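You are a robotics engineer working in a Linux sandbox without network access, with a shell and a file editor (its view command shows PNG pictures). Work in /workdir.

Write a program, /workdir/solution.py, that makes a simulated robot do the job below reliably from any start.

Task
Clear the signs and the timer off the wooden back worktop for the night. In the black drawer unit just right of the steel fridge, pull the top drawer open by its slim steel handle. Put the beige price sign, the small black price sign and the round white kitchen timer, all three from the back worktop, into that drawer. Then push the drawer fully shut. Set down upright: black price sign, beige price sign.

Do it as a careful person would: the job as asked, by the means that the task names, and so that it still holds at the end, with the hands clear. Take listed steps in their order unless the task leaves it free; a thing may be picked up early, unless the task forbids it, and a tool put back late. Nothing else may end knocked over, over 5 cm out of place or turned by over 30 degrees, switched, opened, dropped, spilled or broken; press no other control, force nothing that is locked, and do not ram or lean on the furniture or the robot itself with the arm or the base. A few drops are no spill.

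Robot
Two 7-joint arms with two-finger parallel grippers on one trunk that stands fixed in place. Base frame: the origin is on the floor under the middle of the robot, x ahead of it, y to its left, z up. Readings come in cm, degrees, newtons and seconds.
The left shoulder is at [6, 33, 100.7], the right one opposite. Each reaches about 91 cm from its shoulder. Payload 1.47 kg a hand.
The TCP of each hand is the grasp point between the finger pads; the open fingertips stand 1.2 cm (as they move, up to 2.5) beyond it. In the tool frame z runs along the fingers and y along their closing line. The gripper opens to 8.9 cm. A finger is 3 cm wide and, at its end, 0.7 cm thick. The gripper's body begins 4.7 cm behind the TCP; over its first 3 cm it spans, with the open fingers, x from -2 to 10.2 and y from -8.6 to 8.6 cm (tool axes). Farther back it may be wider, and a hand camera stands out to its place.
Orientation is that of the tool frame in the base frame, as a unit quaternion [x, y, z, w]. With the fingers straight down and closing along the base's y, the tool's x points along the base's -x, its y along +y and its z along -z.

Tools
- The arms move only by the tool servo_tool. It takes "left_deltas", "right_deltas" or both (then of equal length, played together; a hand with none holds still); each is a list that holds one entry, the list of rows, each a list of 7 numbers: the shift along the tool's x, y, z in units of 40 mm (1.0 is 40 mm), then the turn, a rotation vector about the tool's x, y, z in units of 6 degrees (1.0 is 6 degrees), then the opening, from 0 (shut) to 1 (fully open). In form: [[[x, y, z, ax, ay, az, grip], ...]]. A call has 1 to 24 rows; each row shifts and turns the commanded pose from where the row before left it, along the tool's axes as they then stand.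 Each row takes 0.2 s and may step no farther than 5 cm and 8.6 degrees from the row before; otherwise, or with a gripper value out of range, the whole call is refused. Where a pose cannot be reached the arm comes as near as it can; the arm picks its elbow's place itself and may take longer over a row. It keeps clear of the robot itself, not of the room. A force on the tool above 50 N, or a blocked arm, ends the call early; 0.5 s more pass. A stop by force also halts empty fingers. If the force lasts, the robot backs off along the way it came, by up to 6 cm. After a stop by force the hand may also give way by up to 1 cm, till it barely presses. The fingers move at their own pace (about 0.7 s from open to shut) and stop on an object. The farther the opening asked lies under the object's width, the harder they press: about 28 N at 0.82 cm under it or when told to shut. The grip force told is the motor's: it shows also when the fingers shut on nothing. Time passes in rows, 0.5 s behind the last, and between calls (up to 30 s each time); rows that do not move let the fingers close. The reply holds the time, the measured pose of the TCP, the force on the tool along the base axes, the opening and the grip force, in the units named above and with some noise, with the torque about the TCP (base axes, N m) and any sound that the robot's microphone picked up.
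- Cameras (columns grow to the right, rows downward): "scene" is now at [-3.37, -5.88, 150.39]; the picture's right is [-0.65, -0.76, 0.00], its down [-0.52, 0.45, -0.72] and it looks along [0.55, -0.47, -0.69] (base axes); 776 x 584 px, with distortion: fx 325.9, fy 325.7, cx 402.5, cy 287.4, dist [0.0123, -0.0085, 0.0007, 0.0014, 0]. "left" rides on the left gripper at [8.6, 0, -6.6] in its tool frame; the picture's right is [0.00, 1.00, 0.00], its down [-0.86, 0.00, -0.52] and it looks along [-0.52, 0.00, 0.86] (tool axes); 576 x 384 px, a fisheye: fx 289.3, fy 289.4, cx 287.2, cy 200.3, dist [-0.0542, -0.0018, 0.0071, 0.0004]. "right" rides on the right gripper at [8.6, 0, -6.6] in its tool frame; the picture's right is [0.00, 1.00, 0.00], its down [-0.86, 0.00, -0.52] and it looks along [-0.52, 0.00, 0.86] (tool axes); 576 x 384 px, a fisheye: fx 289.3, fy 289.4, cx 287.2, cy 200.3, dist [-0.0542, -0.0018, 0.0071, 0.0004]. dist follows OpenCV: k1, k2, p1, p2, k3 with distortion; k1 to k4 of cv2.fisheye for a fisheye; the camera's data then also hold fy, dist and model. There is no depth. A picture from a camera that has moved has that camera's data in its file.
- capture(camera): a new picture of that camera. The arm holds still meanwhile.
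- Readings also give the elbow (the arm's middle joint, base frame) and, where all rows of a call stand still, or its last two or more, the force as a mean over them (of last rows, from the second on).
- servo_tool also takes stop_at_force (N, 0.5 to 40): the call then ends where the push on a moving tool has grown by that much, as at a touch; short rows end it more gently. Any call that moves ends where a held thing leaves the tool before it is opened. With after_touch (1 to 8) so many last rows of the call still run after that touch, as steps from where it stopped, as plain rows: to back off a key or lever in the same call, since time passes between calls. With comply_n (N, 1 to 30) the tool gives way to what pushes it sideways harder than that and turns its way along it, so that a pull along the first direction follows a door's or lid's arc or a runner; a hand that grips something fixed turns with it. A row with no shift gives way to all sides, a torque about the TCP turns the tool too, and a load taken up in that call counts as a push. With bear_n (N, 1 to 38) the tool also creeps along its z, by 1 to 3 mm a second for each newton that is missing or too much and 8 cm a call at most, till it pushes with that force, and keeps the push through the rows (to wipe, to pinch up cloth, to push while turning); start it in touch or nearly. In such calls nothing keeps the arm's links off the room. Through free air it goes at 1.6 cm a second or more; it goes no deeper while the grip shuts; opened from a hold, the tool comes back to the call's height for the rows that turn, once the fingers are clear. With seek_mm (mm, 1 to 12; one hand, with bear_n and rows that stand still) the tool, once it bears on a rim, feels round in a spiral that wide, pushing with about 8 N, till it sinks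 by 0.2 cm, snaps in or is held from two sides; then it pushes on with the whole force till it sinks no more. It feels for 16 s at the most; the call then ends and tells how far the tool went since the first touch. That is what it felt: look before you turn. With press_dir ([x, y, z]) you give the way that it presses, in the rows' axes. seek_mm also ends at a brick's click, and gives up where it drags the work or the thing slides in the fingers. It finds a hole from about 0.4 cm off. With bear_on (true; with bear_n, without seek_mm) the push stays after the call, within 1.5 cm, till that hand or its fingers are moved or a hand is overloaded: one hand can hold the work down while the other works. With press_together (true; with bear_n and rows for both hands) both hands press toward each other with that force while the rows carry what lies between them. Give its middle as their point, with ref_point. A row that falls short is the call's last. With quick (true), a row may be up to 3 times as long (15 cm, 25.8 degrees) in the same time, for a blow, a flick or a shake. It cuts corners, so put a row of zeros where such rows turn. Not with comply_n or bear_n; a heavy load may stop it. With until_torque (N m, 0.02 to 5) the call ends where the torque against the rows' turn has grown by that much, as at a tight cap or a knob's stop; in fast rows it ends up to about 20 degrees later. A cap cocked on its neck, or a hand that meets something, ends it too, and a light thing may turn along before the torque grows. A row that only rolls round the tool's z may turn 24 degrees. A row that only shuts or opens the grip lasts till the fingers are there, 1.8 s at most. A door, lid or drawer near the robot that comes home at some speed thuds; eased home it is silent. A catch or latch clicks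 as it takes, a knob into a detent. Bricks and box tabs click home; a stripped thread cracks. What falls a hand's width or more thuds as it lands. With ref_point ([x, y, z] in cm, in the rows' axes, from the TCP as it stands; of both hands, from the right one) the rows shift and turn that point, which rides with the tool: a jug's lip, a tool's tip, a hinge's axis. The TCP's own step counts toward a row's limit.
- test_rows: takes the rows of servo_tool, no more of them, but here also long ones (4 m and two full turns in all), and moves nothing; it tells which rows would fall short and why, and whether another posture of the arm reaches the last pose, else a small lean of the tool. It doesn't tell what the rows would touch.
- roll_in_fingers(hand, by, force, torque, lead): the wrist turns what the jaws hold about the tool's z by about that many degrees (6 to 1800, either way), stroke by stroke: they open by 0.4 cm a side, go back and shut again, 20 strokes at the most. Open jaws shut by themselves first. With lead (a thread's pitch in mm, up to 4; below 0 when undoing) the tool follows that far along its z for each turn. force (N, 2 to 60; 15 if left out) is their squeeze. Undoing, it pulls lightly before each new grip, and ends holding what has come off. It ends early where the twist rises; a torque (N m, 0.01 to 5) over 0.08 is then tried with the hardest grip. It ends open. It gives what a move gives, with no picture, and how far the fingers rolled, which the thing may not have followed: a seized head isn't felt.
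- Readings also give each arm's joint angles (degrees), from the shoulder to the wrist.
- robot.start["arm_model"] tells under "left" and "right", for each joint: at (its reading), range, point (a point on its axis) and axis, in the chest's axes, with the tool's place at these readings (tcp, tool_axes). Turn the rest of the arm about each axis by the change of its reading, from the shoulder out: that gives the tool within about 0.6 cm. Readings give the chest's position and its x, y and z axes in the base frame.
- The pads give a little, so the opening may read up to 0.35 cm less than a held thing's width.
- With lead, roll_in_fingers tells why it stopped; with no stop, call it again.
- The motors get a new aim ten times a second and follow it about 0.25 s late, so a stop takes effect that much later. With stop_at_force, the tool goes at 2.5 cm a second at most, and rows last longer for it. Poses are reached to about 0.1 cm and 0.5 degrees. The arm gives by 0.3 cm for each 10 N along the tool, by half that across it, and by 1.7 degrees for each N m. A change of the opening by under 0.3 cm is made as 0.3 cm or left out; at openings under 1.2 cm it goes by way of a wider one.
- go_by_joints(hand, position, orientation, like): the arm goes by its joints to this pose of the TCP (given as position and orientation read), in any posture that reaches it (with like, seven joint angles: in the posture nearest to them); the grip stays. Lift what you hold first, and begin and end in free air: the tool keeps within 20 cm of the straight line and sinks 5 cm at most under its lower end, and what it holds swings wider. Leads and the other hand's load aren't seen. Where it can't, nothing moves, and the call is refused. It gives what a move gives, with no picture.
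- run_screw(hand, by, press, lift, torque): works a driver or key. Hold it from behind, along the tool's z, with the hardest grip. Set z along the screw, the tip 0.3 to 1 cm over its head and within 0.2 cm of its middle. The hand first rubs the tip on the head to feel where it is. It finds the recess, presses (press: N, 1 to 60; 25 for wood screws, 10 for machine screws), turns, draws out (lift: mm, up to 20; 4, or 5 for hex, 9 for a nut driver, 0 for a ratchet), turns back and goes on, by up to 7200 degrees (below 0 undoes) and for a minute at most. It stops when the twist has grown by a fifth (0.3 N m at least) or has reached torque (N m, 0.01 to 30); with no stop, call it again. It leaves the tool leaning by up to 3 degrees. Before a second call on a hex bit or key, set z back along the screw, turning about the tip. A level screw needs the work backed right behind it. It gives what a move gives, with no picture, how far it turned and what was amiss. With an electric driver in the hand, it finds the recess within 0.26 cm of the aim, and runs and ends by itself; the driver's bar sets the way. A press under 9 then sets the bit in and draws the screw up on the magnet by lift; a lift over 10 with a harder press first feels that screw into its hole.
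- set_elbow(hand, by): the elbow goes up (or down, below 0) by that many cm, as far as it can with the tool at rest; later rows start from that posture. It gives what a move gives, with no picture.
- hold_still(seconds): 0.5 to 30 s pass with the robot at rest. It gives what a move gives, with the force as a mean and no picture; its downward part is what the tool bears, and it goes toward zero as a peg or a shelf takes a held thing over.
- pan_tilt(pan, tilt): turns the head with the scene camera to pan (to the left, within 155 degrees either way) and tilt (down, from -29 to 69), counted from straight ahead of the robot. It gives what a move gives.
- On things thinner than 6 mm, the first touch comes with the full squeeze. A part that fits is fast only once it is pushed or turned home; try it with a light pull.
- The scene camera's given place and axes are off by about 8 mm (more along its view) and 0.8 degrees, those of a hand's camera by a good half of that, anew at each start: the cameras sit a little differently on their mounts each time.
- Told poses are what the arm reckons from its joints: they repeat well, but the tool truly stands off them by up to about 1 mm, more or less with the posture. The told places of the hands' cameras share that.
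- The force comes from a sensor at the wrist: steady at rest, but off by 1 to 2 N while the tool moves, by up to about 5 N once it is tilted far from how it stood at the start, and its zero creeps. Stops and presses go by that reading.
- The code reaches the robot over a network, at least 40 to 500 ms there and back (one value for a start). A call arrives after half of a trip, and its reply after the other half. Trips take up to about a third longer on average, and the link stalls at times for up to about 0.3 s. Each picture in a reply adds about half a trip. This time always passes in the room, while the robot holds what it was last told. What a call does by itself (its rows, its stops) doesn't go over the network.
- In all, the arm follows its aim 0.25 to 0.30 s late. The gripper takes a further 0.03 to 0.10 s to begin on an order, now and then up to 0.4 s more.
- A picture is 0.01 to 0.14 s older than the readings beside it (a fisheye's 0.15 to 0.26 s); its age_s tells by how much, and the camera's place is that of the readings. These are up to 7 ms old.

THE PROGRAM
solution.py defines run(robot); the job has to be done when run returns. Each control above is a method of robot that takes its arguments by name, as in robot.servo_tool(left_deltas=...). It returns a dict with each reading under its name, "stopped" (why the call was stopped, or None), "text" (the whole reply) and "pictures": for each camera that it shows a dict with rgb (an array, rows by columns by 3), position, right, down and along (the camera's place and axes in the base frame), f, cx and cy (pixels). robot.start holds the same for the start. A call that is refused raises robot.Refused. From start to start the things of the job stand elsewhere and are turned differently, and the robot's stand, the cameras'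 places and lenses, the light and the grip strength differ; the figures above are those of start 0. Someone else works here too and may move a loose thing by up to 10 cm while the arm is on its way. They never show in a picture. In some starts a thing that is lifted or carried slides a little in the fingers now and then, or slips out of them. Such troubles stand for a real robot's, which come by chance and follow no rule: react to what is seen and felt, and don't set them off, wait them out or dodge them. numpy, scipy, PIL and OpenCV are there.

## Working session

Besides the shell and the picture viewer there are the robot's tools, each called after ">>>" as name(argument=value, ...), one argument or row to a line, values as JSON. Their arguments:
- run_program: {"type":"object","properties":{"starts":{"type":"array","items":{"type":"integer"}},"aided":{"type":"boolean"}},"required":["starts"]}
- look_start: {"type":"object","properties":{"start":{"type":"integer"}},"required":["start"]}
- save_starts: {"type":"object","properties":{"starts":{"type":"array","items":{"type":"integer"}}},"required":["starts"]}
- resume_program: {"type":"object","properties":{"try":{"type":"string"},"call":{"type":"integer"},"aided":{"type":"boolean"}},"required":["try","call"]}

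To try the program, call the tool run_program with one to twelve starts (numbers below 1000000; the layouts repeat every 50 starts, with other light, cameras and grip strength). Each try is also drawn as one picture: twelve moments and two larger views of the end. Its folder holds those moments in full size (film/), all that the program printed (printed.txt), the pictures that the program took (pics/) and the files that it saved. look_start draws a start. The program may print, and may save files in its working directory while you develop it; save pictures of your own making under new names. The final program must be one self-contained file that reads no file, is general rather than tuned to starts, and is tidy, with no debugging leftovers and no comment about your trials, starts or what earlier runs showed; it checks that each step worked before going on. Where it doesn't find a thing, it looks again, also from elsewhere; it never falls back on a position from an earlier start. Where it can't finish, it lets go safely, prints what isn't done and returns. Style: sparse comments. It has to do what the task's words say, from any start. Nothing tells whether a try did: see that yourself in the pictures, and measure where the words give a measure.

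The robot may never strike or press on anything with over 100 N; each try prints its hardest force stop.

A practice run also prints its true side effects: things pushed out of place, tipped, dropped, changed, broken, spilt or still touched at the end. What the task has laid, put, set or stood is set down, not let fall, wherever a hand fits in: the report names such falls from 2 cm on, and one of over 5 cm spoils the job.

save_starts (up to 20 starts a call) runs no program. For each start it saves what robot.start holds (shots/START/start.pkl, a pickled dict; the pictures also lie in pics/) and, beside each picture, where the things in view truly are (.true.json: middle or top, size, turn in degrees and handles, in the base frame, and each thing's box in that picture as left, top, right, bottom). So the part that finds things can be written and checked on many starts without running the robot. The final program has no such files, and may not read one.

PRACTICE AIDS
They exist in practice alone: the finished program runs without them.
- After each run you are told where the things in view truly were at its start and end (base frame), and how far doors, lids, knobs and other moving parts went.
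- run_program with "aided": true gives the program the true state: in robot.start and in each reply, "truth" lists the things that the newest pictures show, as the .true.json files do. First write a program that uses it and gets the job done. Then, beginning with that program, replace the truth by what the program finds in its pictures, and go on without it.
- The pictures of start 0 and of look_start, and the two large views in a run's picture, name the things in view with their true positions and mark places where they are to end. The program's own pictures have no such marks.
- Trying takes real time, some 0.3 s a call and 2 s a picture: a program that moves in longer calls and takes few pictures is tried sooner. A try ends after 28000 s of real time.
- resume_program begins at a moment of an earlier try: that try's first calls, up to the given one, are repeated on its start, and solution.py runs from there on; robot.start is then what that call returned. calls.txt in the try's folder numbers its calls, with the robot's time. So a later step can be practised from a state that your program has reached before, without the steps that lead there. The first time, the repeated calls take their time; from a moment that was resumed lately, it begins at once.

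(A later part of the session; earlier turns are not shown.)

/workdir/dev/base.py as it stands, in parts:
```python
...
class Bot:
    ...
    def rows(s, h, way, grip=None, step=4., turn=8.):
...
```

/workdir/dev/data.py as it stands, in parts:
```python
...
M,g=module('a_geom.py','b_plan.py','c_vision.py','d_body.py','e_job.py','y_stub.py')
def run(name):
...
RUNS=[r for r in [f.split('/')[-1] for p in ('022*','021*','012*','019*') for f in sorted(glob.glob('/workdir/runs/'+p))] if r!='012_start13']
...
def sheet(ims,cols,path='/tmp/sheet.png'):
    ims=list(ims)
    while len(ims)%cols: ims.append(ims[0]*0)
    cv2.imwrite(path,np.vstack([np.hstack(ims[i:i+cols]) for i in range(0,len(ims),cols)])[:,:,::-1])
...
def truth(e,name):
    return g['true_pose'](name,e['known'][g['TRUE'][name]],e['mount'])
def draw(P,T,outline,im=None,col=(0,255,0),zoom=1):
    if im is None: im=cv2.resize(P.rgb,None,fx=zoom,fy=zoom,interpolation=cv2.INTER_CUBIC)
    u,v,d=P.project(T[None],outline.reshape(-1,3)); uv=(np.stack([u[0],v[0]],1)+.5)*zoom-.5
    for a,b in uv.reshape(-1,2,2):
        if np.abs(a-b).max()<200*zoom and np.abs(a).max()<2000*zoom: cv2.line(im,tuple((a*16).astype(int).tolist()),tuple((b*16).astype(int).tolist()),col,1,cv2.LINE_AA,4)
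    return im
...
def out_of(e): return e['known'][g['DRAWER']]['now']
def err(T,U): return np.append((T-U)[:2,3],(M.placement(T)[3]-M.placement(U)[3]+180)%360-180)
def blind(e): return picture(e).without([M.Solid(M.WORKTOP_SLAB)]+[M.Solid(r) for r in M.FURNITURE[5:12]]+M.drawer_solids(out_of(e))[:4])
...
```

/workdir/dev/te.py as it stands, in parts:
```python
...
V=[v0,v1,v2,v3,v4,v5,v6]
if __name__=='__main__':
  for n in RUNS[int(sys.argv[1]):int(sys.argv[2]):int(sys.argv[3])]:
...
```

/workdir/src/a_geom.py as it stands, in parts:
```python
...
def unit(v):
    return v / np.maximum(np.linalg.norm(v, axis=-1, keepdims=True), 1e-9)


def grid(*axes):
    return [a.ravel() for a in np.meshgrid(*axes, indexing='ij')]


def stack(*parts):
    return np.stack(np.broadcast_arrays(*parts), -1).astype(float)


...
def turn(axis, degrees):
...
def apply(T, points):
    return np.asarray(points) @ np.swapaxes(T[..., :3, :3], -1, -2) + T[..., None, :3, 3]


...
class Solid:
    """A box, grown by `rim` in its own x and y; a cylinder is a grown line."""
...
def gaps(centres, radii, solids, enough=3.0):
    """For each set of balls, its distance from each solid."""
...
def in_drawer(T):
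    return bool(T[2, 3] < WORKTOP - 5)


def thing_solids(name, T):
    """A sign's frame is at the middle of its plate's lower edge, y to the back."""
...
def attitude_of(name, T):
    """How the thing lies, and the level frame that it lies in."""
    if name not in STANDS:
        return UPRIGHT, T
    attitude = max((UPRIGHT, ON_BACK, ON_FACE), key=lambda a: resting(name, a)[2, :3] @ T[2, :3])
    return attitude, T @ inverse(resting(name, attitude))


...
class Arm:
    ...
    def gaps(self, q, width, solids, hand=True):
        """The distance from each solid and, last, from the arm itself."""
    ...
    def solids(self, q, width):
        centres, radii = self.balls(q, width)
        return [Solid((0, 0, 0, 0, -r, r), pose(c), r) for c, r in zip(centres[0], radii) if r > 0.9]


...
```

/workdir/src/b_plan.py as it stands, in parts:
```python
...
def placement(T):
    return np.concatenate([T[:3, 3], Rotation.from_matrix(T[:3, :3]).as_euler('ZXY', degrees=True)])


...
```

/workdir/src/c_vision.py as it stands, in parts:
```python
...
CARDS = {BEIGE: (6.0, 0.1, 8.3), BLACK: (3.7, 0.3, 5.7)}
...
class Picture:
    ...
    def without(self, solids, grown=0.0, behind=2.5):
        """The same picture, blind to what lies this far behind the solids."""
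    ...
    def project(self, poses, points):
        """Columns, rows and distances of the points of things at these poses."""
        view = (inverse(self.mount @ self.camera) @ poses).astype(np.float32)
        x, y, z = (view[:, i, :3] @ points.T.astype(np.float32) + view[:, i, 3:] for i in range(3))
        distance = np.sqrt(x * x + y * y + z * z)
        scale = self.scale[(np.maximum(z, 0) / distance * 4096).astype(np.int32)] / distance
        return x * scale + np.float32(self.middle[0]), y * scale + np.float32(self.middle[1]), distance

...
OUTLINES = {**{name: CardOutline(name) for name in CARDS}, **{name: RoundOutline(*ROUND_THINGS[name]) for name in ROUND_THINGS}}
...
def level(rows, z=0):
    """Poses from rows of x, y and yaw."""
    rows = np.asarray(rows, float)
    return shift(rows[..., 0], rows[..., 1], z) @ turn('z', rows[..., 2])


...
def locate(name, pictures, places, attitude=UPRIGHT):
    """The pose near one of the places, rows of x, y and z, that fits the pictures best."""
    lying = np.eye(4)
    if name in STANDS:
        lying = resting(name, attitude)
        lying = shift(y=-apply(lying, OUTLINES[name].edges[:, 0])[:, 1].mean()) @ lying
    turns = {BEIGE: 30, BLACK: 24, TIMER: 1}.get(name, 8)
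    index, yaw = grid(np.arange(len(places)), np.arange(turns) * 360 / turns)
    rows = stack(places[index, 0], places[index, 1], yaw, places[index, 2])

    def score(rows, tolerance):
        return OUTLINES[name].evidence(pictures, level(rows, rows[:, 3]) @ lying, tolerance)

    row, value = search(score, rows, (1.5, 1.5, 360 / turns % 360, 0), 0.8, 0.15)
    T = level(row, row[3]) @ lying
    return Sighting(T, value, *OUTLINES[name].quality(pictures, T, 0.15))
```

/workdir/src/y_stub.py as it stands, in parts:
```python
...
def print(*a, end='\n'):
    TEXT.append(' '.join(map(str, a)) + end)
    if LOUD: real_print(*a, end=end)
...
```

```bash
cd /workdir/dev; cat > td.py <<'E'
from data import *
def free(pl,sol): return pl[M.gaps((pl+(0,0,3))[:,None],np.zeros(1),sol).min(1)>0.8]
WT=M.stack(*M.grid(np.arange(1,46,1.5),np.arange(-37,41,1.5)),91)
FX=[M.Solid(r) for r in M.FURNITURE]
if __name__=='__main__':
  for n in RUNS[int(sys.argv[1]):int(sys.argv[2]):int(sys.argv[3])]:
    L=run(n); S=[e for e in L if e['label']=='survey']; P=[blind(e) for e in S]; out=[]; sol=[]
    for name in (M.MUG,M.JUG,M.TIMER,M.BEIGE,M.BLACK):
        pl=free(WT,FX+sol); s=M.locate(name,P,pl); T=truth(S[-1],name)
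        s2=M.locate(name,P,pl[np.hypot(*(pl[:,:2]-T[:2,3]).T)>6]); e=err(s.pose,T)
        out.append('%s %.1f %2.0f v%4.0f %.2f/%.2f r%.2f'%(name[:5],np.hypot(*e[:2]),abs(e[2])*(name!=M.TIMER),s.score,s.share,s2.share,s2.score/s.score))
        new=M.thing_solids(name,s.pose); sol+=new; P=[p.without(new,0.3,-99) for p in P]
    print(n[2:].replace('start',''),len(P),'|'.join(out),flush=True)
E
export OMP_NUM_THREADS=1 OPENBLAS_NUM_THREADS=1; (python3 td.py 0 99 2 > /tmp/a1.txt 2>&1 & python3 td.py 1 99 2 > /tmp/a2.txt 2>&1; wait); cat /tmp/a1.txt /tmp/a2.txt
```

```text
2_53 7 mug 0.2  6 v1064 0.72/0.38 r0.09|jug 0.1  8 v 515 0.65/0.34 r0.04|timer 0.1  0 v 535 0.75/0.35 r0.04|beige 0.4  1 v 716 0.83/0.39 r0.10|black 0.2  0 v 260 0.64/0.54 r0.58
2_57 7 mug 0.3 10 v 998 0.76/0.39 r0.11|jug 0.3  7 v 645 0.71/0.33 r0.05|timer 0.2  0 v 430 0.69/0.35 r0.08|beige 0.1  1 v 586 0.73/0.42 r0.14|black 0.4  0 v 334 0.68/0.54 r0.45
2_59 7 mug 0.3  4 v 789 0.72/0.44 r0.14|jug 0.3  8 v 447 0.76/0.34 r0.08|timer 0.4  0 v 568 0.73/0.39 r0.11|beige 0.2  1 v 530 0.67/0.41 r0.15|black 0.1  3 v 270 0.69/0.58 r0.73
2_62 7 mug 0.1 10 v 806 0.71/0.42 r0.15|jug 0.1  7 v 570 0.74/0.31 r0.01|timer 0.1  0 v 447 0.66/0.37 r0.08|beige 0.2  2 v 638 0.70/0.55 r0.29|black 0.2  1 v 505 0.77/0.53 r0.27
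2_65 7 mug 0.2  9 v 979 0.74/0.39 r0.10|jug 0.1  8 v 461 0.71/0.33 r0.08|timer 0.0  0 v 518 0.68/0.29 r0.12|beige 0.3  0 v 516 0.72/0.42 r0.24|black 0.3  2 v 238 0.61/0.52 r0.50
2_72 7 mug 0.3  5 v 828 0.72/0.40 r0.13|jug 0.4  5 v 512 0.71/0.28 r0.02|timer 0.2  0 v 569 0.75/0.29 r0.06|beige 0.1  1 v 657 0.72/0.41 r0.17|black 0.1  1 v 543 0.83/0.52 r0.23
1_61 7 mug 0.4  8 v 778 0.73/0.46 r0.25|jug 0.4  9 v 483 0.70/0.33 r0.06|timer 0.3  0 v 582 0.78/0.34 r0.03|beige 0.5  1 v 347 0.59/0.42 r0.29|black 0.5  0 v 339 0.66/0.55 r0.49
2_1 5 mug 0.4  7 v 414 0.65/0.48 r0.30|jug 0.4  7 v 283 0.72/0.31 r-0.01|timer 0.3  0 v 487 0.73/0.39 r0.05|beige 0.4  1 v 576 0.78/0.44 r0.18|black 0.4  0 v 369 0.81/0.55 r0.28
2_2 5 mug 0.4 11 v 662 0.70/0.43 r0.17|jug 0.3  9 v 317 0.64/0.35 r0.08|timer 0.4  0 v 418 0.76/0.38 r0.08|beige 0.3  0 v 657 0.82/0.51 r0.21|black 0.2  1 v 377 0.78/0.51 r0.27
2_26 5 mug 0.3  8 v 709 0.72/0.43 r0.14|jug 0.1  7 v 355 0.73/0.38 r0.18|timer 0.0  0 v 363 0.84/0.39 r0.10|beige 0.1  0 v 514 0.94/0.40 r0.17|black 18.1 31 v 113 0.54/0.54 r1.00
9_53 7 mug 0.2  8 v1052 0.73/0.36 r0.06|jug 0.3  6 v 499 0.68/0.33 r0.04|timer 0.1  0 v 559 0.72/0.35 r0.04|beige 0.2  0 v 864 0.86/0.40 r0.08|black 0.1  1 v 336 0.69/0.54 r0.52
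9_57 7 mug 0.3  7 v1052 0.78/0.38 r0.09|jug 0.3  6 v 553 0.67/0.37 r0.12|timer 0.4  0 v 395 0.67/0.37 r0.15|beige 0.1  1 v 627 0.74/0.41 r0.15|black 0.2  1 v 284 0.65/0.58 r0.64
9_59 7 mug 0.4  4 v 706 0.69/0.44 r0.14|jug 0.3  7 v 420 0.74/0.34 r0.08|timer 0.3  0 v 504 0.70/0.40 r0.13|beige 0.3  1 v 412 0.60/0.41 r0.17|black 0.2  2 v 233 0.66/0.53 r0.70
9_61 7 mug 0.5 10 v 734 0.72/0.45 r0.20|jug 0.4  6 v 500 0.75/0.37 r0.09|timer 0.3  0 v 531 0.73/0.36 r0.04|beige 0.4  2 v 419 0.61/0.34 r0.17|black 0.4  1 v 418 0.72/0.60 r0.46
9_64 7 mug 0.0  6 v 820 0.72/0.43 r0.15|jug 0.3 11 v 355 0.64/0.31 r0.11|timer 0.2  0 v 660 0.77/0.37 r0.06|beige 0.2  1 v 478 0.65/0.33 r0.15|black 0.0  1 v 387 0.77/0.60 r0.50
9_73 7 mug 0.3  9 v 918 0.73/0.40 r0.12|jug 0.2  7 v 591 0.73/0.35 r0.07|timer 0.3  0 v 629 0.86/0.42 r0.11|beige 0.2  1 v 813 0.87/0.41 r0.13|black 0.4  0 v 242 0.70/0.57 r0.76
2_56 7 mug 0.1 12 v 686 0.67/0.46 r0.25|jug 0.1  6 v 407 0.70/0.34 r0.10|timer 0.1  0 v 597 0.80/0.39 r0.07|beige 0.2  1 v 518 0.68/0.43 r0.20|black 0.1  1 v 215 0.62/0.48 r0.54
2_58 7 mug 0.2  9 v 860 0.71/0.44 r0.21|jug 0.2  8 v 538 0.68/0.36 r0.07|timer 0.4  0 v 451 0.72/0.32 r0.04|beige 0.3  2 v 520 0.70/0.41 r0.19|black 0.3  4 v 188 0.57/0.53 r0.71
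2_60 7 mug 0.2  5 v 911 0.66/0.38 r0.11|jug 0.2  8 v 456 0.62/0.34 r0.07|timer 0.4  0 v 465 0.70/0.30 r0.06|beige 0.2  1 v 519 0.71/0.49 r0.25|black 0.3  1 v 309 0.63/0.53 r0.52
2_64 7 mug 0.2  6 v 743 0.70/0.43 r0.19|jug 0.4  7 v 423 0.66/0.31 r0.10|timer 0.1  0 v 549 0.70/0.34 r0.04|beige 0.3  1 v 375 0.60/0.42 r0.22|black 0.1  1 v 314 0.68/0.58 r0.60
2_66 7 mug 0.2  7 v 870 0.71/0.41 r0.15|jug 0.1  8 v 583 0.72/0.34 r0.10|timer 0.2  0 v 533 0.75/0.33 r0.03|beige 0.2  1 v 374 0.63/0.46 r0.25|black 0.1  3 v 255 0.67/0.51 r0.41
2_78 7 mug 0.1  8 v 964 0.71/0.39 r0.12|jug 0.2  7 v 537 0.65/0.37 r0.12|timer 0.3  0 v 617 0.80/0.42 r0.08|beige 0.5  1 v 247 0.64/0.40 r0.30|black 0.3  2 v 159 0.60/0.53 r0.89
2_0 5 mug 0.3 10 v 464 0.65/0.46 r0.26|jug 0.7  9 v 248 0.64/0.28 r0.12|timer 0.4  0 v 317 0.65/0.29 r0.08|beige 0.4  3 v 251 0.60/0.45 r0.43|black 0.3  2 v 263 0.69/0.45 r0.26
2_17 5 mug 0.4  3 v 646 0.69/0.44 r0.21|jug 0.2  6 v 448 0.73/0.33 r0.10|timer 0.1  0 v 542 0.81/0.43 r0.08|beige 0.0  1 v 691 0.90/0.42 r0.19|black 0.4  0 v 276 0.82/0.60 r0.44
2_23 5 mug 0.1  9 v 742 0.72/0.43 r0.14|jug 0.3  6 v 281 0.68/0.37 r0.17|timer 0.5  0 v 338 0.87/0.37 r0.11|beige 0.2  2 v 506 0.79/0.52 r0.38|black 0.2  0 v 299 0.78/0.58 r0.45
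2_5 5 mug 0.3  9 v 463 0.65/0.49 r0.28|jug 0.2  7 v 275 0.71/0.33 r0.14|timer 0.1  0 v 374 0.69/0.26 r0.11|beige 0.2  2 v 474 0.74/0.42 r0.19|black 0.0  0 v 449 0.81/0.51 r0.20
9_56 7 mug 0.2  9 v 775 0.71/0.42 r0.15|jug 0.1  7 v 375 0.66/0.33 r0.15|timer 0.2  0 v 541 0.75/0.34 r0.03|beige 0.1  1 v 504 0.67/0.51 r0.46|black 0.1  1 v 213 0.63/0.48 r0.52
9_58 7 mug 0.3  3 v 811 0.72/0.44 r0.19|jug 0.2  6 v 534 0.70/0.36 r0.08|timer 0.4  0 v 526 0.79/0.40 r0.03|beige 0.4  1 v 641 0.75/0.41 r0.17|black 0.4  5 v 250 0.65/0.57 r0.65
9_60 7 mug 0.2  6 v 895 0.65/0.37 r0.09|jug 0.2  7 v 426 0.61/0.34 r0.06|timer 0.2  0 v 440 0.64/0.29 r0.03|beige 0.2  2 v 489 0.68/0.43 r0.15|black 0.2  1 v 340 0.67/0.50 r0.44
9_62 7 mug 0.2  6 v 872 0.72/0.42 r0.14|jug 0.2  8 v 512 0.72/0.28 r-0.03|timer 0.2  0 v 616 0.76/0.37 r0.07|beige 0.2  1 v 829 0.79/0.53 r0.22|black 0.1  3 v 519 0.77/0.56 r0.31
9_72 7 mug 0.4  5 v 846 0.72/0.41 r0.14|jug 0.4  6 v 508 0.72/0.31 r0.04|timer 0.2  0 v 617 0.78/0.27 r0.05|beige 0.1  0 v 685 0.74/0.41 r0.16|black 0.2  1 v 525 0.82/0.55 r0.27
9_78 7 mug 0.2  7 v1062 0.73/0.39 r0.11|jug 0.1  7 v 582 0.66/0.36 r0.13|timer 0.1  0 v 589 0.77/0.34 r0.01|beige 0.4  0 v 300 0.65/0.39 r0.25|black 0.2  2 v 188 0.59/0.50 r0.68
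```

```bash
cd /workdir/dev; cat > tv.py <<'E'
from td import *
def crop(P,T,name,col,half=60,z=2):
    O=M.OUTLINES[name].edges; O=O.reshape(4,12,2,3)[:,:8].reshape(-1,2,3) if name in M.STANDS else O
    u,v,_=P.project(T[None],O.reshape(-1,3)); c=np.array([u.mean(),v.mean()]).clip(half,P.size-half).astype(int)*z
    im=draw(P,T,O[::2],None,col,z); return im[c[1]-half*z:c[1]+half*z,c[0]-half*z:c[0]+half*z]
if __name__=='__main__':
  ims=[]
  for n in sys.argv[1:]:
    L=run(n); S=[e for e in L if e['label']=='survey']; P=[blind(e).without(solids(e,M.BLACK),.3,-99) for e in S]
    T=truth(S[-1],M.BLACK); pl=free(WT,FX+solids(S[-1],M.BLACK)); s2=M.locate(M.BLACK,P,pl[np.hypot(*(pl[:,:2]-T[:2,3]).T)>6]); print(n,M.placement(T),M.placement(s2.pose))
    for U,col in ((T,(0,255,0)),(s2.pose,(255,0,0))):
        v=[M.OUTLINES[M.BLACK].fit(p,U[None],.15)[0][0] for p in P]; ims+=[crop(P[i],U,M.BLACK,col) for i in np.argsort(v)[::-1][:4]]
  sheet(ims,8)
E
python3 tv.py 012_start26 022_start78 022_start59 022_start58 019_start73 022_start64
```

```text
012_start26 [25.61 -3.51 91.   52.    0.    0.  ] [ 41.77 -11.64  91.    83.29   0.     0.  ]
022_start78 [ 13.64 -25.72  91.    49.     0.     0.  ] [ 41.48 -10.88  91.    84.99   0.     0.  ]
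022_start59 [ 27.46  21.65  91.   -94.     0.     0.  ] [-0.12 -3.4  91.   81.    0.    0.  ]
022_start58 [ 14.09 -22.33  91.   109.     0.     0.  ] [ 41.97 -10.45  91.    82.33   0.     0.  ]
019_start73 [ 3.19  3.41 91.   59.    0.    0.  ] [ 42.33 -10.86  91.    77.29   0.     0.  ]
022_start64 [  10.27    7.58   91.   -126.      0.      0.  ] [ 41.97 -10.57  91.    75.89   0.     0.  ]
```

View /tmp/sheet.png

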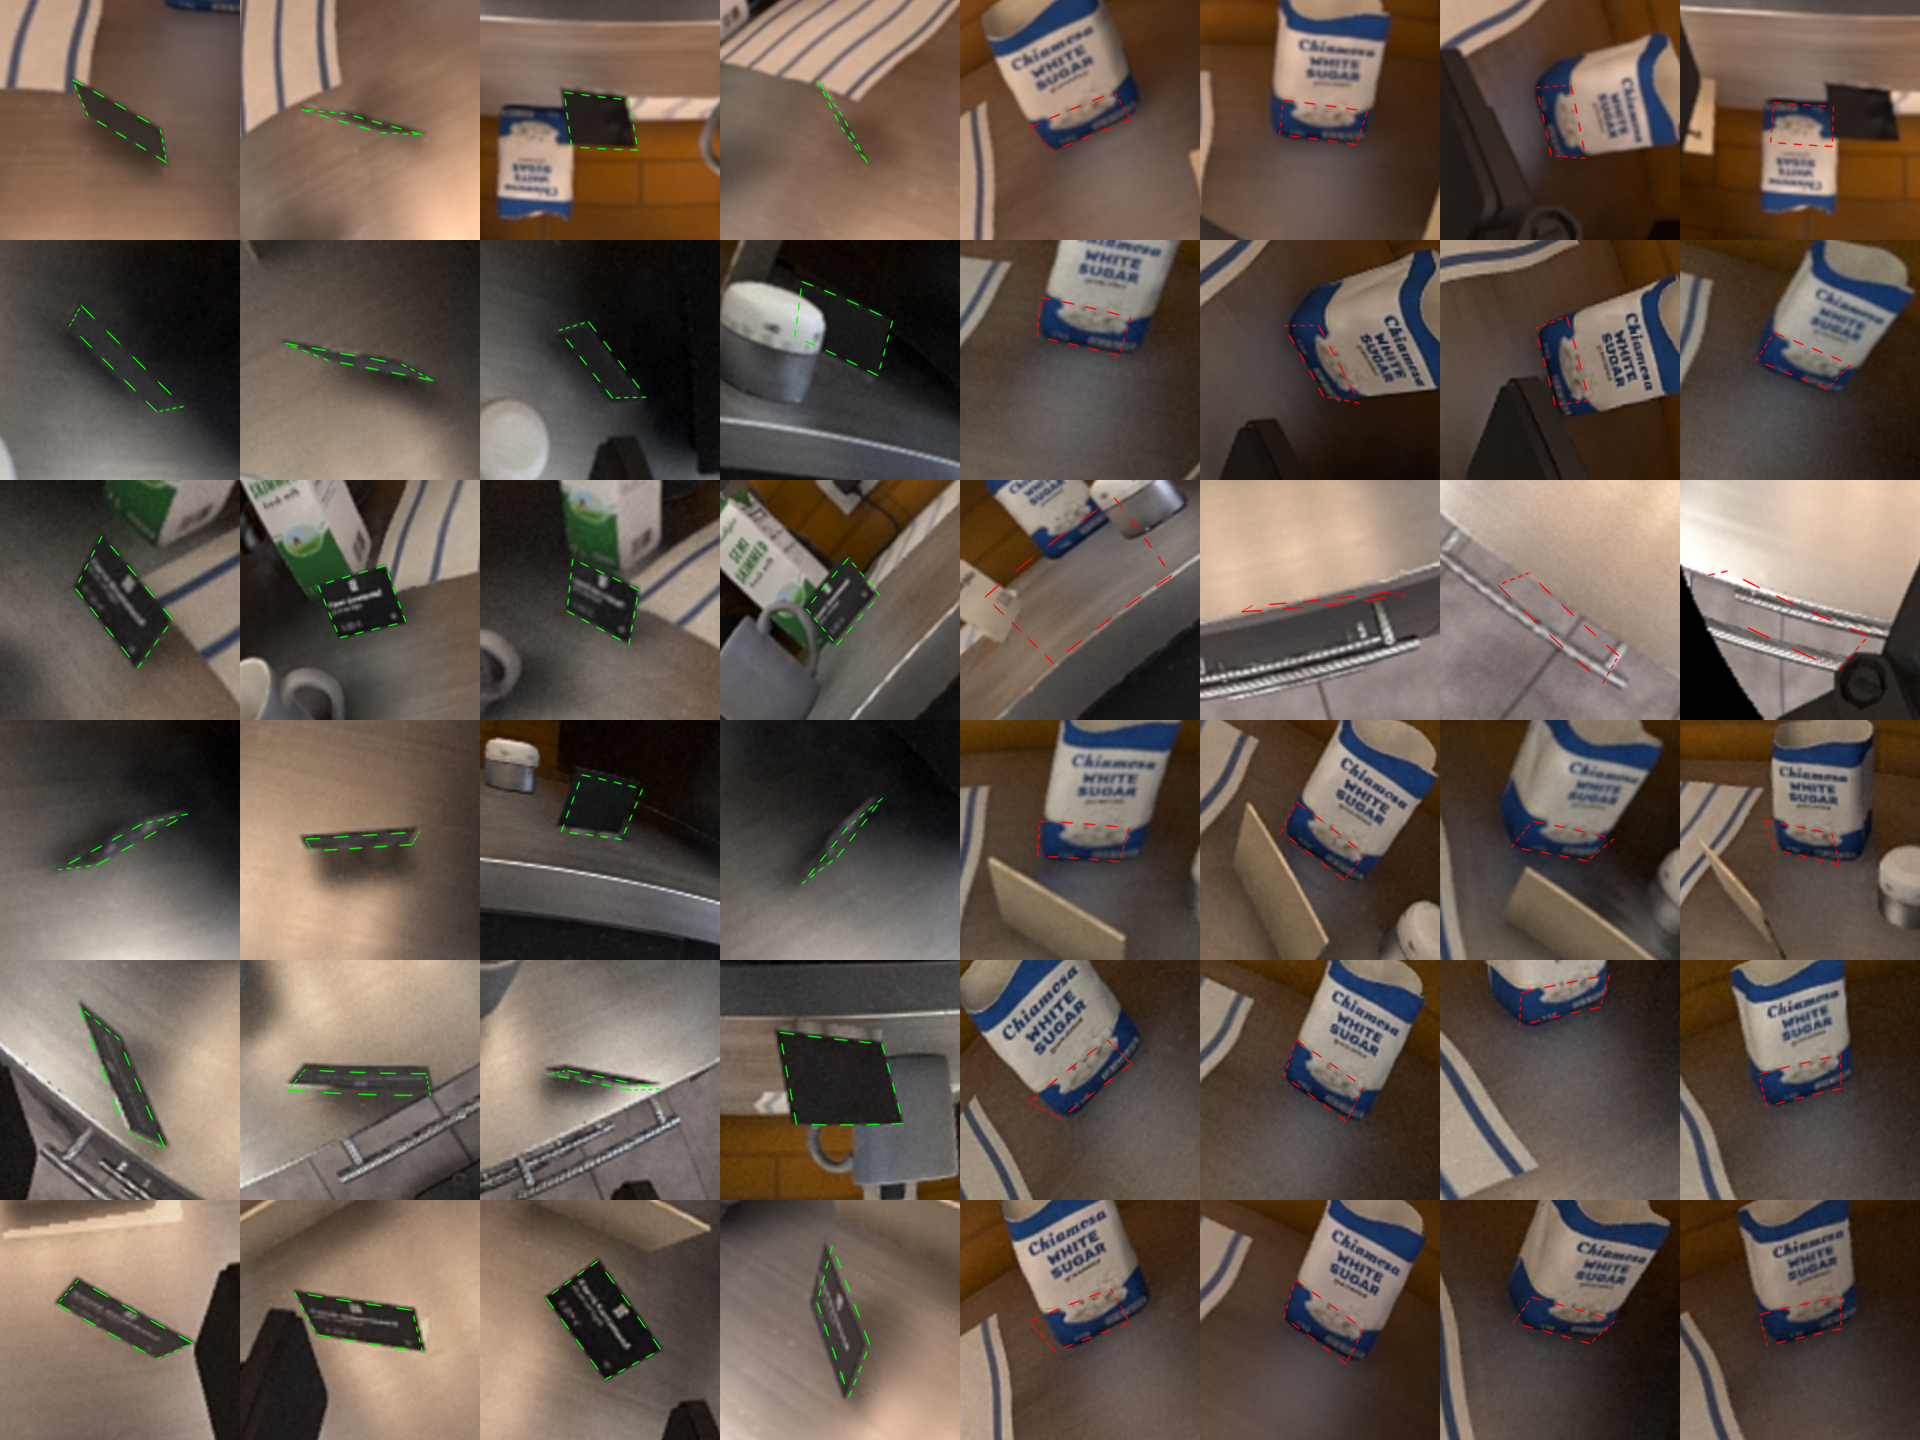

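```bash
cd /workdir; python3 - <<'E'
s=open('src/c_vision.py').read()
s=s.replace('''    rows = stack(places[index, 0], places[index, 1], yaw, places[index, 2])

    def score(rows, tolerance):
        return OUTLINES[name].evidence(pictures, level(rows, rows[:, 3]) @ lying, tolerance)
''','''    rows, allowed = stack(places[index, 0], places[index, 1], yaw, places[index, 2]), cKDTree(places)

    def score(rows, tolerance):
        evidence = OUTLINES[name].evidence(pictures, level(rows, rows[:, 3]) @ lying, tolerance)
        return np.where(allowed.query(rows[:, [0, 1, 3]])[0] < 1.2, evidence, -np.inf)
''')
open('src/c_vision.py','w').write(s)
E
cd dev; sed -i 's/>0.8\]/>2.0]/; s/np.arange(1,46,1.5)/np.arange(2.5,46,1.5)/' td.py
cat > tl.py <<'E'
from td import *
def places(e,name):
    o=out_of(e); D=M.stack(*M.grid(np.arange(7.5-o,3,1.5),np.arange(-19.5,20,1.5)),M.DRAWER_FLOOR)
    return np.vstack([free(WT,FX+solids(e,name)),D])
def centre(name,T): return M.apply(T,[(0,0.8,M.CARDS[name][2]/2) if name in M.STANDS else (0,0,3)])[0]
if __name__=='__main__':
  for n in RUNS[:13][int(sys.argv[1])::2]:
    L=run(n)
    for i,e in enumerate(L):
        if e['label'].startswith('look') and L[i-1]['label']!=e['label'] or e['label'].startswith('look') and L[i-2]['label']==e['label']==L[i+1]['label']:
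            name=e['label'][5:]; E=[x for x in L[i:i+2] if x['label']==e['label']]; T=truth(E[-1],name); c=centre(name,T); att=M.attitude_of(name,T)[0]
            P=[blind(x).without(solids(x,name),.3,-99) for x in E]; pl=places(e,name); d=np.hypot(*(pl[:,:2]-c[:2]).T); pl,d=pl[d<14],d[d<14]; out=[]
            for Q in [P[:1],P[1:],P][:1 if len(P)<2 else 3]:
                S={a:M.locate(name,Q,pl,a) for a in ((M.UPRIGHT,M.ON_BACK,M.ON_FACE) if name in M.STANDS else (M.UPRIGHT,))}
                s=S.pop(att); far=M.locate(name,Q,pl[d>5],M.UPRIGHT); er=err(s.pose,T)
                face=abs(M.unit((Q[0].mount@Q[0].camera)[:3,3]-c)@(T@M.turn('x',-14))[:3,1])
                out.append('f%.1f e%.1f %3.0f v%4.0f q%.2f att%5.2f far%5.2f q%.2f'%(face,np.hypot(*er[:2]),abs(er[2])*(name!=M.TIMER),s.score,s.share,max([x.score for x in S.values()]+[0])/max(s.score,1),far.score/max(s.score,1),far.share))
            print(n[-2:],name[:5],'D' if M.in_drawer(T) else 'W',att[-4:],' | '.join(out),flush=True)
E
export OMP_NUM_THREADS=1 OPENBLAS_NUM_THREADS=1; (python3 tl.py 0 > /tmp/a1.txt 2>&1 & python3 tl.py 1 > /tmp/a2.txt 2>&1; wait); cat /tmp/a1.txt /tmp/a2.txt | sort -k2,3 -s | sed 's/ight //'
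```

```text
53 beige D f0.0 e0.4   2 v 214 q0.86 att 0.47 far 0.36 q0.59 | f0.2 e14.9 164 v 184 q0.84 att 0.32 far 1.00 q0.84 | f0.0 e0.2   1 v 324 q0.74 att 0.35 far 0.19 q0.39
57 beige D f0.6 e3.5 179 v 188 q0.88 att 0.18 far 0.70 q0.85 | f0.3 e2.8 178 v 167 q0.76 att 0.33 far 0.54 q0.76 | f0.6 e0.1   1 v 313 q0.74 att 0.10 far 0.47 q0.64
59 beige D f0.5 e3.4 179 v 135 q0.76 att 0.40 far 0.42 q0.62 | f0.7 e8.8 164 v 119 q0.90 att 0.46 far 1.00 q0.90 | f0.5 e0.4   0 v 236 q0.67 att 0.26 far 0.31 q0.45
62 beige D f0.7 e0.1   1 v 359 q0.98 att 0.38 far 0.33 q0.85 | f0.5 e0.1   1 v 222 q0.89 att 0.17 far 0.53 q0.87 | f0.7 e0.1   1 v 571 q0.93 att 0.23 far 0.24 q0.54
65 beige D f0.2 e0.1   1 v 213 q0.84 att 0.21 far 0.31 q0.71 | f0.5 e0.1   1 v 118 q0.64 att 0.51 far 0.83 q0.75 | f0.2 e0.1   1 v 337 q0.74 att 0.15 far 0.30 q0.58
72 beige D f0.4 e0.3   1 v 171 q0.75 att 0.32 far 0.62 q0.84 | f0.6 e3.5 180 v 178 q0.86 att 0.32 far 0.34 q0.62 | f0.4 e3.5 180 v 298 q0.77 att 0.12 far 0.23 q0.45
61 beige D f0.4 e2.8 179 v 141 q0.79 att 0.26 far 0.41 q0.66 | f0.6 e0.4   1 v 328 q0.97 att 0.27 far 0.24 q0.89 | f0.4 e0.4   1 v 369 q0.75 att 0.15 far 0.22 q0.48
56 beige D f0.2 e11.8  60 v 109 q0.92 att 0.66 far 1.00 q0.92 | f0.1 e0.1   0 v 245 q0.90 att 0.22 far 0.27 q0.77 | f0.2 e0.2   1 v 304 q0.72 att 0.23 far 0.27 q0.33
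58 beige D back f0.9 e0.2   0 v 267 q0.95 att 0.47 far 0.30 q0.62 | f0.8 e0.3   0 v 313 q0.97 att 0.67 far 0.47 q0.81 | f0.9 e0.3   1 v 378 q0.78 att 0.52 far 0.38 q0.52
58 beige D f0.2 e0.1   0 v  92 q0.61 att 0.49 far 0.65 q0.69 | f0.0 e0.2   2 v 149 q0.81 att 0.20 far 0.59 q0.84 | f0.2 e0.3   2 v 221 q0.67 att 0.10 far 0.29 q0.40
60 beige D f0.5 e3.3 179 v 140 q0.86 att 0.34 far 0.52 q0.93 | f0.5 e3.2 179 v 185 q0.89 att 0.08 far 0.39 q0.86 | f0.5 e3.2 179 v 322 q0.87 att 0.15 far 0.36 q0.81
64 beige D f0.0 e0.4   1 v 142 q0.80 att 0.43 far 0.56 q0.84 | f0.0 e0.3   3 v 160 q0.74 att 0.35 far 0.97 q0.73 | f0.0 e0.2   3 v 296 q0.76 att 0.19 far 0.63 q0.62
66 beige D back f0.9 e0.2   0 v 248 q0.95 att 0.67 far 0.46 q0.87 | f0.8 e0.3   1 v 205 q0.87 att 0.40 far 0.36 q0.88 | f0.9 e0.2   0 v 422 q0.88 att 0.35 far 0.24 q0.48
66 beige D back f0.9 e0.3   1 v 317 q0.96 att 0.49 far 0.20 q0.75 | f0.8 e0.3   1 v 183 q0.89 att 0.41 far 0.41 q0.83 | f0.9 e0.3   1 v 330 q0.73 att 0.41 far 0.16 q0.42
66 beige D f0.2 e12.3  16 v  75 q0.83 att 2.45 far 1.00 q0.83 | f0.1 e16.7 154 v 151 q0.83 att 0.38 far 1.00 q0.83 | f0.2 e0.2   0 v  58 q0.43 att 2.51 far 2.27 q0.50
66 beige D f0.1 e16.7 154 v 151 q0.83 att 0.38 far 1.00 q0.83 | f0.0 e0.3   1 v 215 q0.89 att 0.33 far 0.72 q0.75 | f0.1 e0.2   1 v 279 q0.72 att 0.27 far 0.57 q0.62
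78 beige D f0.0 e1.1   2 v 170 q0.85 att 0.16 far 0.59 q0.75 | f0.2 e9.0   6 v 109 q0.77 att 0.53 far 1.00 q0.77 | f0.0 e0.1   3 v 247 q0.72 att 0.19 far 0.42 q0.84
53 beige W f0.2 e0.4   1 v 223 q0.86 att 0.17 far 0.42 q0.73 | f0.2 e0.3   1 v 178 q0.91 att 0.45 far 0.55 q0.88 | f0.2 e0.3   1 v 374 q0.86 att 0.15 far 0.40 q0.94
57 beige W f0.8 e0.0   1 v 377 q0.98 att 0.32 far 0.28 q0.81 | f0.4 e0.2   1 v 221 q0.83 att 0.31 far 0.26 q0.91 | f0.8 e0.0   1 v 571 q0.89 att 0.22 far 0.16 q0.53
59 beige W f0.3 e0.2   1 v 163 q0.80 att 0.32 far 0.51 q0.70 | f0.6 e0.2   0 v 138 q0.72 att 0.31 far 0.39 q0.55 | f0.3 e0.1   0 v 212 q0.66 att 0.15 far 0.35 q0.47
62 beige W f0.9 e0.2   1 v 228 q0.91 att 0.47 far 0.21 q0.79 | f0.2 e0.1   1 v 197 q0.81 att 0.27 far 0.34 q0.57 | f0.9 e0.1   1 v 381 q0.82 att 0.23 far 0.12 q0.37
62 beige W f0.7 e0.2   0 v 244 q0.84 att 0.37 far 0.32 q0.61 | f0.3 e0.4   0 v 221 q0.85 att 0.10 far 0.20 q0.57 | f0.7 e0.2   0 v 422 q0.81 att 0.18 far 0.14 q0.35
65 beige W f0.4 e0.5   1 v 210 q0.89 att 0.27 far 0.33 q0.84 | f0.9 e0.2   0 v 329 q0.97 att 0.36 far 0.31 q0.97 | f0.4 e0.2   1 v 300 q0.63 att 0.29 far 0.38 q0.87
72 beige W f0.6 e10.5 141 v  61 q0.64 att 0.55 far 1.01 q0.64 | f0.7 e0.1   0 v 341 q0.96 att 0.35 far 0.13 q0.90 | f0.6 e0.1   0 v 384 q0.73 att 0.20 far 0.13 q0.69
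61 beige W f0.1 e0.4   0 v 266 q0.94 att 0.12 far 0.11 q0.46 | f0.2 e0.4   1 v 280 q0.94 att 0.09 far 0.09 q0.41 | f0.1 e0.4   0 v 544 q0.94 att 0.10 far 0.13 q0.47
56 beige W f0.2 e0.2   1 v 205 q0.90 att 0.18 far 0.19 q0.52 | f0.2 e0.1   2 v 182 q0.78 att 0.27 far 0.24 q0.48 | f0.2 e0.1   0 v 409 q0.86 att 0.13 far 0.09 q0.43
58 beige W f0.4 e0.2   1 v 196 q0.79 att 0.30 far 0.45 q0.60 | f0.2 e0.3   0 v 217 q0.85 att 0.25 far 0.32 q0.57 | f0.4 e0.2   0 v 349 q0.77 att 0.25 far 0.42 q0.57
60 beige W f0.7 e0.1   1 v 180 q0.79 att 0.44 far 0.28 q0.88 | f0.4 e0.4   1 v 262 q0.91 att 0.16 far 0.23 q0.69 | f0.7 e0.2   1 v 353 q0.77 att 0.11 far 0.16 q0.58
64 beige W f0.1 e0.0   0 v 183 q0.87 att 0.15 far 0.31 q0.60 | f0.2 e0.2   2 v 168 q0.77 att 0.29 far 0.57 q0.71 | f0.1 e0.2   1 v 322 q0.79 att 0.15 far 0.31 q0.53
66 beige W f0.0 e1.1   3 v 158 q0.76 att 0.27 far 0.58 q0.64 | f0.4 e0.2   0 v 248 q0.89 att 0.32 far 0.27 q0.54 | f0.0 e0.0   1 v 315 q0.73 att 0.27 far 0.25 q0.45
78 beige W f0.3 e0.3   0 v 293 q0.95 att 0.05 far 0.28 q0.60 | f0.0 e0.4   3 v 183 q0.79 att 0.09 far 0.37 q0.53 | f0.3 e0.3   0 v 452 q0.86 att 0.00 far 0.17 q0.45
53 black D back f1.0 e0.2   1 v 128 q0.82 att 0.87 far 0.63 q0.93 | f0.8 e0.3   0 v 157 q0.88 att 0.72 far 0.27 q0.81 | f1.0 e0.3   1 v 284 q0.85 att 0.54 far 0.29 q0.81
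53 black D f0.0 e0.9   5 v 128 q0.87 att 0.27 far 0.62 q0.71 | f0.2 e0.4   2 v  98 q0.75 att 0.67 far 0.41 q0.82 | f0.0 e0.4   1 v 214 q0.79 att 0.21 far 0.36 q0.66
57 black D f0.4 e0.5   1 v 154 q0.88 att 0.28 far 0.45 q0.70 | f0.6 e0.1   1 v 131 q0.86 att 0.35 far 0.57 q0.96 | f0.4 e0.3   0 v 246 q0.82 att 0.14 far 0.27 q0.50
59 black D f0.1 e0.3   1 v 116 q0.81 att 0.46 far 0.68 q0.88 | f0.0 e0.4   4 v 113 q0.82 att 0.60 far 0.71 q0.72 | f0.1 e0.2   3 v 208 q0.78 att 0.45 far 0.38 q0.88
62 black D f0.5 e0.1   0 v 170 q0.90 att 0.30 far 0.37 q0.84 | f0.5 e0.1   1 v 168 q0.90 att 0.27 far 0.42 q0.75 | f0.5 e0.1   0 v 335 q0.90 att 0.25 far 0.17 q0.44
65 black D f0.5 e0.1   1 v 126 q0.86 att 0.22 far 0.64 q0.93 | f0.4 e0.4   1 v 139 q0.91 att 0.28 far 0.25 q0.81 | f0.5 e0.2   1 v 240 q0.85 att 0.11 far 0.15 q0.57
72 black D f0.4 e0.1   1 v 180 q0.93 att 0.21 far 0.24 q0.92 | f0.5 e0.1   1 v 143 q0.90 att 0.27 far 0.24 q0.97 | f0.4 e0.1   1 v 318 q0.92 att 0.17 far 0.16 q0.73
61 black D f0.5 e0.3   2 v 132 q0.87 att 0.27 far 0.45 q0.85 | f0.5 e0.4   1 v 153 q0.87 att 0.22 far 0.40 q0.60 | f0.5 e0.3   2 v 240 q0.81 att 0.25 far 0.30 q0.72
56 black D f0.6 e0.2   0 v 140 q0.89 att 0.39 far 0.15 q0.87 | f0.4 e0.3   1 v 129 q0.89 att 0.33 far 0.31 q0.72 | f0.6 e0.2   2 v 231 q0.83 att 0.26 far 0.18 q0.68
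58 black D f0.5 e0.0   2 v 134 q0.88 att 0.32 far 0.53 q0.74 | f0.1 e0.6   2 v  79 q0.76 att 0.40 far 0.53 q0.61 | f0.5 e0.1   3 v 157 q0.71 att 0.13 far 0.41 q0.49
60 black D f0.5 e0.3   1 v 168 q0.90 att 0.26 far 0.27 q0.78 | f0.3 e0.3   2 v 123 q0.89 att 0.24 far 0.31 q0.72 | f0.5 e0.3   2 v 285 q0.89 att 0.10 far 0.13 q0.34
64 black D f0.3 e0.3   1 v 149 q0.87 att 0.23 far 0.48 q0.70 | f0.5 e0.3   2 v 146 q0.86 att 0.23 far 0.16 q0.67 | f0.3 e0.0   1 v 203 q0.74 att 0.16 far 0.36 q0.70
66 black D f0.5 e0.2   0 v 125 q0.86 att 0.24 far 0.58 q0.76 | f0.3 e0.3   1 v 145 q0.89 att 0.20 far 0.16 q0.65 | f0.5 e0.2   1 v 176 q0.73 att 0.18 far 0.47 q0.74
78 black D f0.2 e0.2   1 v 101 q0.83 att 0.50 far 0.60 q0.86 | f0.1 e0.3   2 v 122 q0.85 att 0.35 far 0.61 q0.92 | f0.2 e0.3   1 v 220 q0.84 att 0.23 far 0.31 q0.56
53 black W f0.1 e0.4   3 v 129 q0.85 att 0.19 far 0.22 q0.56 | f0.0 e1.5   2 v  70 q0.66 att 0.62 far 0.93 q0.80 | f0.1 e0.4   2 v 178 q0.72 att 0.14 far 0.32 q0.47
57 black W f0.5 e0.3   0 v 152 q0.86 att 0.37 far 0.36 q0.81 | f0.7 e0.1   0 v 189 q0.91 att 0.57 far 0.25 q0.78 | f0.5 e0.1   1 v 289 q0.82 att 0.30 far 0.21 q0.41
59 black W f0.7 e0.2   1 v 129 q0.83 att 0.69 far 0.40 q0.66 | f0.6 e0.1   4 v 137 q0.81 att 0.57 far 0.63 q0.88 | f0.7 e0.2   2 v 195 q0.72 att 0.41 far 0.38 q0.47
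62 black W f0.7 e0.1   3 v 134 q0.79 att 0.55 far 0.37 q0.60 | f0.6 e0.1   1 v 176 q0.89 att 0.24 far 0.22 q0.60 | f0.7 e0.2   1 v 320 q0.86 att 0.33 far 0.11 q0.41
65 black W f0.4 e0.1   2 v 128 q0.88 att 0.43 far 0.42 q0.82 | f0.8 e0.3   0 v 201 q0.92 att 0.53 far 0.26 q0.90 | f0.4 e0.1   1 v 235 q0.78 att 0.34 far 0.17 q0.67
72 black W f0.7 e0.3   1 v 213 q0.96 att 0.48 far 0.19 q0.76 | f0.8 e0.0   1 v 183 q0.89 att 0.58 far 0.21 q0.53 | f0.7 e0.0   1 v 357 q0.88 att 0.45 far 0.10 q0.41
61 black W f0.5 e0.5   1 v 173 q0.92 att 0.22 far 0.20 q0.68 | f0.1 e0.6   2 v 104 q0.79 att 0.64 far 0.68 q0.88 | f0.5 e0.5   1 v 251 q0.83 att 0.12 far 0.20 q0.41
56 black W f0.1 e0.4   2 v  86 q0.71 att 0.71 far 0.68 q0.79 | f0.6 e0.4   1 v 183 q0.92 att 0.39 far 0.27 q0.83 | f0.1 e0.3   2 v 240 q0.78 att 0.21 far 0.29 q0.48
58 black W f0.0 e0.5   2 v  50 q0.63 att 0.51 far 0.29 q0.91 | f0.2 e0.5   2 v  88 q0.79 att 0.35 far 0.62 q0.65 | f0.0 e0.2   1 v 120 q0.67 att 0.22 far 0.26 q0.84
60 black W f0.6 e0.2   1 v 147 q0.90 att 0.44 far 0.24 q0.56 | f0.4 e0.2   1 v 167 q0.91 att 0.13 far 0.17 q0.68 | f0.6 e0.1   0 v 309 q0.90 att 0.13 far 0.10 q0.43
64 black W f0.7 e0.1   1 v 174 q0.90 att 0.31 far 0.25 q0.92 | f0.5 e0.1   2 v 171 q0.92 att 0.35 far 0.29 q0.61 | f0.7 e0.1   1 v 317 q0.88 att 0.23 far 0.16 q0.95
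66 black W f0.1 e0.4   4 v  95 q0.74 att 0.37 far 0.51 q0.66 | f0.5 e0.2   1 v 138 q0.91 att 0.25 far 0.39 q0.72 | f0.1 e0.2   2 v 180 q0.74 att 0.19 far 0.21 q0.33
78 black W f0.3 e0.1   0 v 112 q0.79 att 0.37 far 0.38 q0.79 | f0.2 e0.3   0 v 108 q0.78 att 0.27 far 0.34 q0.65 | f0.3 e0.1   0 v 197 q0.75 att 0.18 far 0.20 q0.92
53 timer D f0.5 e0.1   0 v 173 q0.80 att 0.00 far 0.19 q0.88 | f0.4 e0.1   0 v 175 q0.81 att 0.00 far 0.10 q0.46 | f0.5 e0.1   0 v 341 q0.80 att 0.00 far 0.12 q0.51
57 timer D f0.2 e0.4   0 v 149 q0.77 att 0.00 far 0.01 q0.33 | f0.5 e0.1   0 v 174 q0.80 att 0.00 far 0.10 q0.70 | f0.2 e0.2   0 v 178 q0.62 att 0.00 far 0.01 q0.33
59 timer D f0.2 e0.3   0 v 170 q0.80 att 0.00 far 0.18 q0.67 | f0.4 e0.0   0 v 178 q0.81 att 0.00 far 0.02 q0.34 | f0.2 e0.2   0 v 272 q0.73 att 0.00 far 0.11 q0.67
62 timer D f0.2 e0.2   0 v 138 q0.74 att 0.00 far 0.31 q0.57 | f0.5 e0.2   0 v 156 q0.77 att 0.00 far 0.26 q0.79 | f0.2 e0.2   0 v 286 q0.75 att 0.00 far 0.18 q0.96
65 timer D f0.5 e0.0   0 v 198 q0.86 att 0.00 far-0.00 q0.30 | f0.1 e0.4   0 v 149 q0.82 att 0.00 far 0.02 q0.36 | f0.5 e0.2   0 v 241 q0.72 att 0.00 far-0.01 q0.28
72 timer D f0.3 e0.2   0 v 133 q0.78 att 0.00 far 0.14 q0.56 | f0.1 e0.2   0 v 117 q0.74 att 0.00 far 0.15 q0.48 | f0.3 e0.1   0 v 247 q0.76 att 0.00 far 0.03 q0.31
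61 timer D f0.2 e0.2   0 v 170 q0.81 att 0.00 far 0.25 q0.98 | f0.1 e0.3   0 v 164 q0.80 att 0.00 far 0.19 q0.89 | f0.2 e0.3   0 v 314 q0.78 att 0.00 far 0.21 q0.96
56 timer D f0.4 e0.3   0 v 182 q0.83 att 0.00 far 0.12 q0.61 | f0.5 e0.2   0 v 154 q0.83 att 0.00 far 0.11 q0.52 | f0.4 e0.1   0 v 270 q0.76 att 0.00 far 0.12 q0.51
58 timer D f0.6 e0.2   0 v 143 q0.74 att 0.00 far 0.16 q0.76 | f0.4 e0.2   0 v 179 q0.83 att 0.00 far 0.16 q0.69 | f0.6 e0.0   0 v 239 q0.70 att 0.00 far 0.17 q0.48
60 timer D f0.6 e0.2   0 v 117 q0.69 att 0.00 far 0.25 q0.83 | f0.5 e0.1   0 v 167 q0.81 att 0.00 far 0.20 q0.80 | f0.6 e0.1   0 v 278 q0.74 att 0.00 far 0.15 q0.64
64 timer D f0.4 e0.1   0 v 193 q0.84 att 0.00 far 0.15 q0.66 | f0.2 e0.2   0 v 204 q0.86 att 0.00 far 0.11 q0.52 | f0.4 e0.1   0 v 385 q0.84 att 0.00 far 0.11 q0.58
66 timer D f0.3 e0.2   0 v 125 q0.71 att 0.00 far 0.19 q0.86 | f0.5 e0.1   0 v 164 q0.81 att 0.00 far 0.19 q0.71 | f0.3 e0.1   0 v 275 q0.75 att 0.00 far 0.16 q0.62
78 timer D f0.1 e0.0   0 v 117 q0.71 att 0.00 far 0.24 q0.53 | f0.1 e0.1   0 v 165 q0.79 att 0.00 far 0.16 q0.57 | f0.1 e0.0   0 v 272 q0.74 att 0.00 far 0.18 q0.65
53 timer W f0.6 e0.1   0 v 217 q0.88 att 0.00 far-0.08 q0.17 | f0.4 e0.0   0 v 250 q0.93 att 0.00 far-0.07 q0.19 | f0.6 e0.0   0 v 457 q0.90 att 0.00 far-0.09 q0.00
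57 timer W f0.2 e0.1   0 v 194 q0.83 att 0.00 far 0.06 q0.39 | f0.1 e0.1   0 v 207 q0.93 att 0.00 far 0.01 q0.33 | f0.2 e0.0   0 v 381 q0.85 att 0.00 far-0.02 q0.25
59 timer W f0.2 e0.1   0 v 194 q0.83 att 0.00 far 0.04 q0.40 | f0.5 e0.2   0 v 238 q0.91 att 0.00 far 0.00 q0.32 | f0.2 e0.2   0 v 417 q0.86 att 0.00 far-0.01 q0.22
62 timer W f0.2 e0.1   0 v 230 q0.90 att 0.00 far-0.05 q0.24 | f0.4 e0.1   0 v 192 q0.84 att 0.00 far-0.05 q0.23 | f0.2 e0.1   0 v 415 q0.86 att 0.00 far-0.07 q0.15
65 timer W f0.6 e0.0   0 v 186 q0.88 att 0.00 far 0.01 q0.33 | f0.8 e0.2   0 v 178 q0.80 att 0.00 far 0.03 q0.36 | f0.6 e0.1   0 v 309 q0.78 att 0.00 far-0.02 q0.28
72 timer W f0.0 e0.2   0 v 200 q0.84 att 0.00 far 0.07 q0.41 | f0.4 e0.1   0 v 210 q0.94 att 0.00 far 0.01 q0.33 | f0.0 e0.2   0 v 379 q0.86 att 0.00 far-0.01 q0.30
61 timer W f0.3 e0.3   0 v 250 q0.94 att 0.00 far 0.15 q0.93 | f0.2 e0.6   0 v 150 q0.89 att 0.00 far 0.03 q0.40 | f0.3 e0.4   0 v 292 q0.78 att 0.00 far 0.12 q0.66
56 timer W f0.2 e0.1   0 v 155 q0.83 att 0.00 far 0.14 q0.79 | f0.5 e0.1   0 v 156 q0.83 att 0.00 far 0.15 q0.77 | f0.2 e0.1   0 v 308 q0.83 att 0.00 far 0.01 q0.15
58 timer W f0.4 e0.2   0 v 169 q0.79 att 0.00 far 0.02 q0.36 | f0.6 e0.0   0 v 241 q0.93 att 0.00 far 0.00 q0.34 | f0.4 e0.1   0 v 410 q0.87 att 0.00 far-0.05 q0.19
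60 timer W f0.7 e0.2   0 v 240 q0.91 att 0.00 far-0.02 q0.29 | f0.8 e0.2   0 v 205 q0.85 att 0.00 far-0.04 q0.23 | f0.7 e0.2   0 v 399 q0.84 att 0.00 far-0.07 q0.18
64 timer W f0.4 e0.0   0 v 257 q0.96 att 0.00 far 0.07 q0.42 | f0.0 e0.2   0 v 192 q0.89 att 0.00 far 0.00 q0.32 | f0.4 e0.1   0 v 405 q0.89 att 0.00 far-0.02 q0.19
66 timer W f0.3 e0.4   0 v 234 q0.91 att 0.00 far 0.01 q0.34 | f0.4 e0.2   0 v 154 q0.77 att 0.00 far 0.05 q0.38 | f0.3 e0.3   0 v 273 q0.70 att 0.00 far-0.09 q0.12
78 timer W f0.1 e0.1   0 v 266 q0.96 att 0.00 far 0.07 q0.71 | f0.1 e0.2   0 v 230 q0.90 att 0.00 far 0.04 q0.62 | f0.1 e0.2   0 v 474 q0.91 att 0.00 far 0.01 q0.16
```

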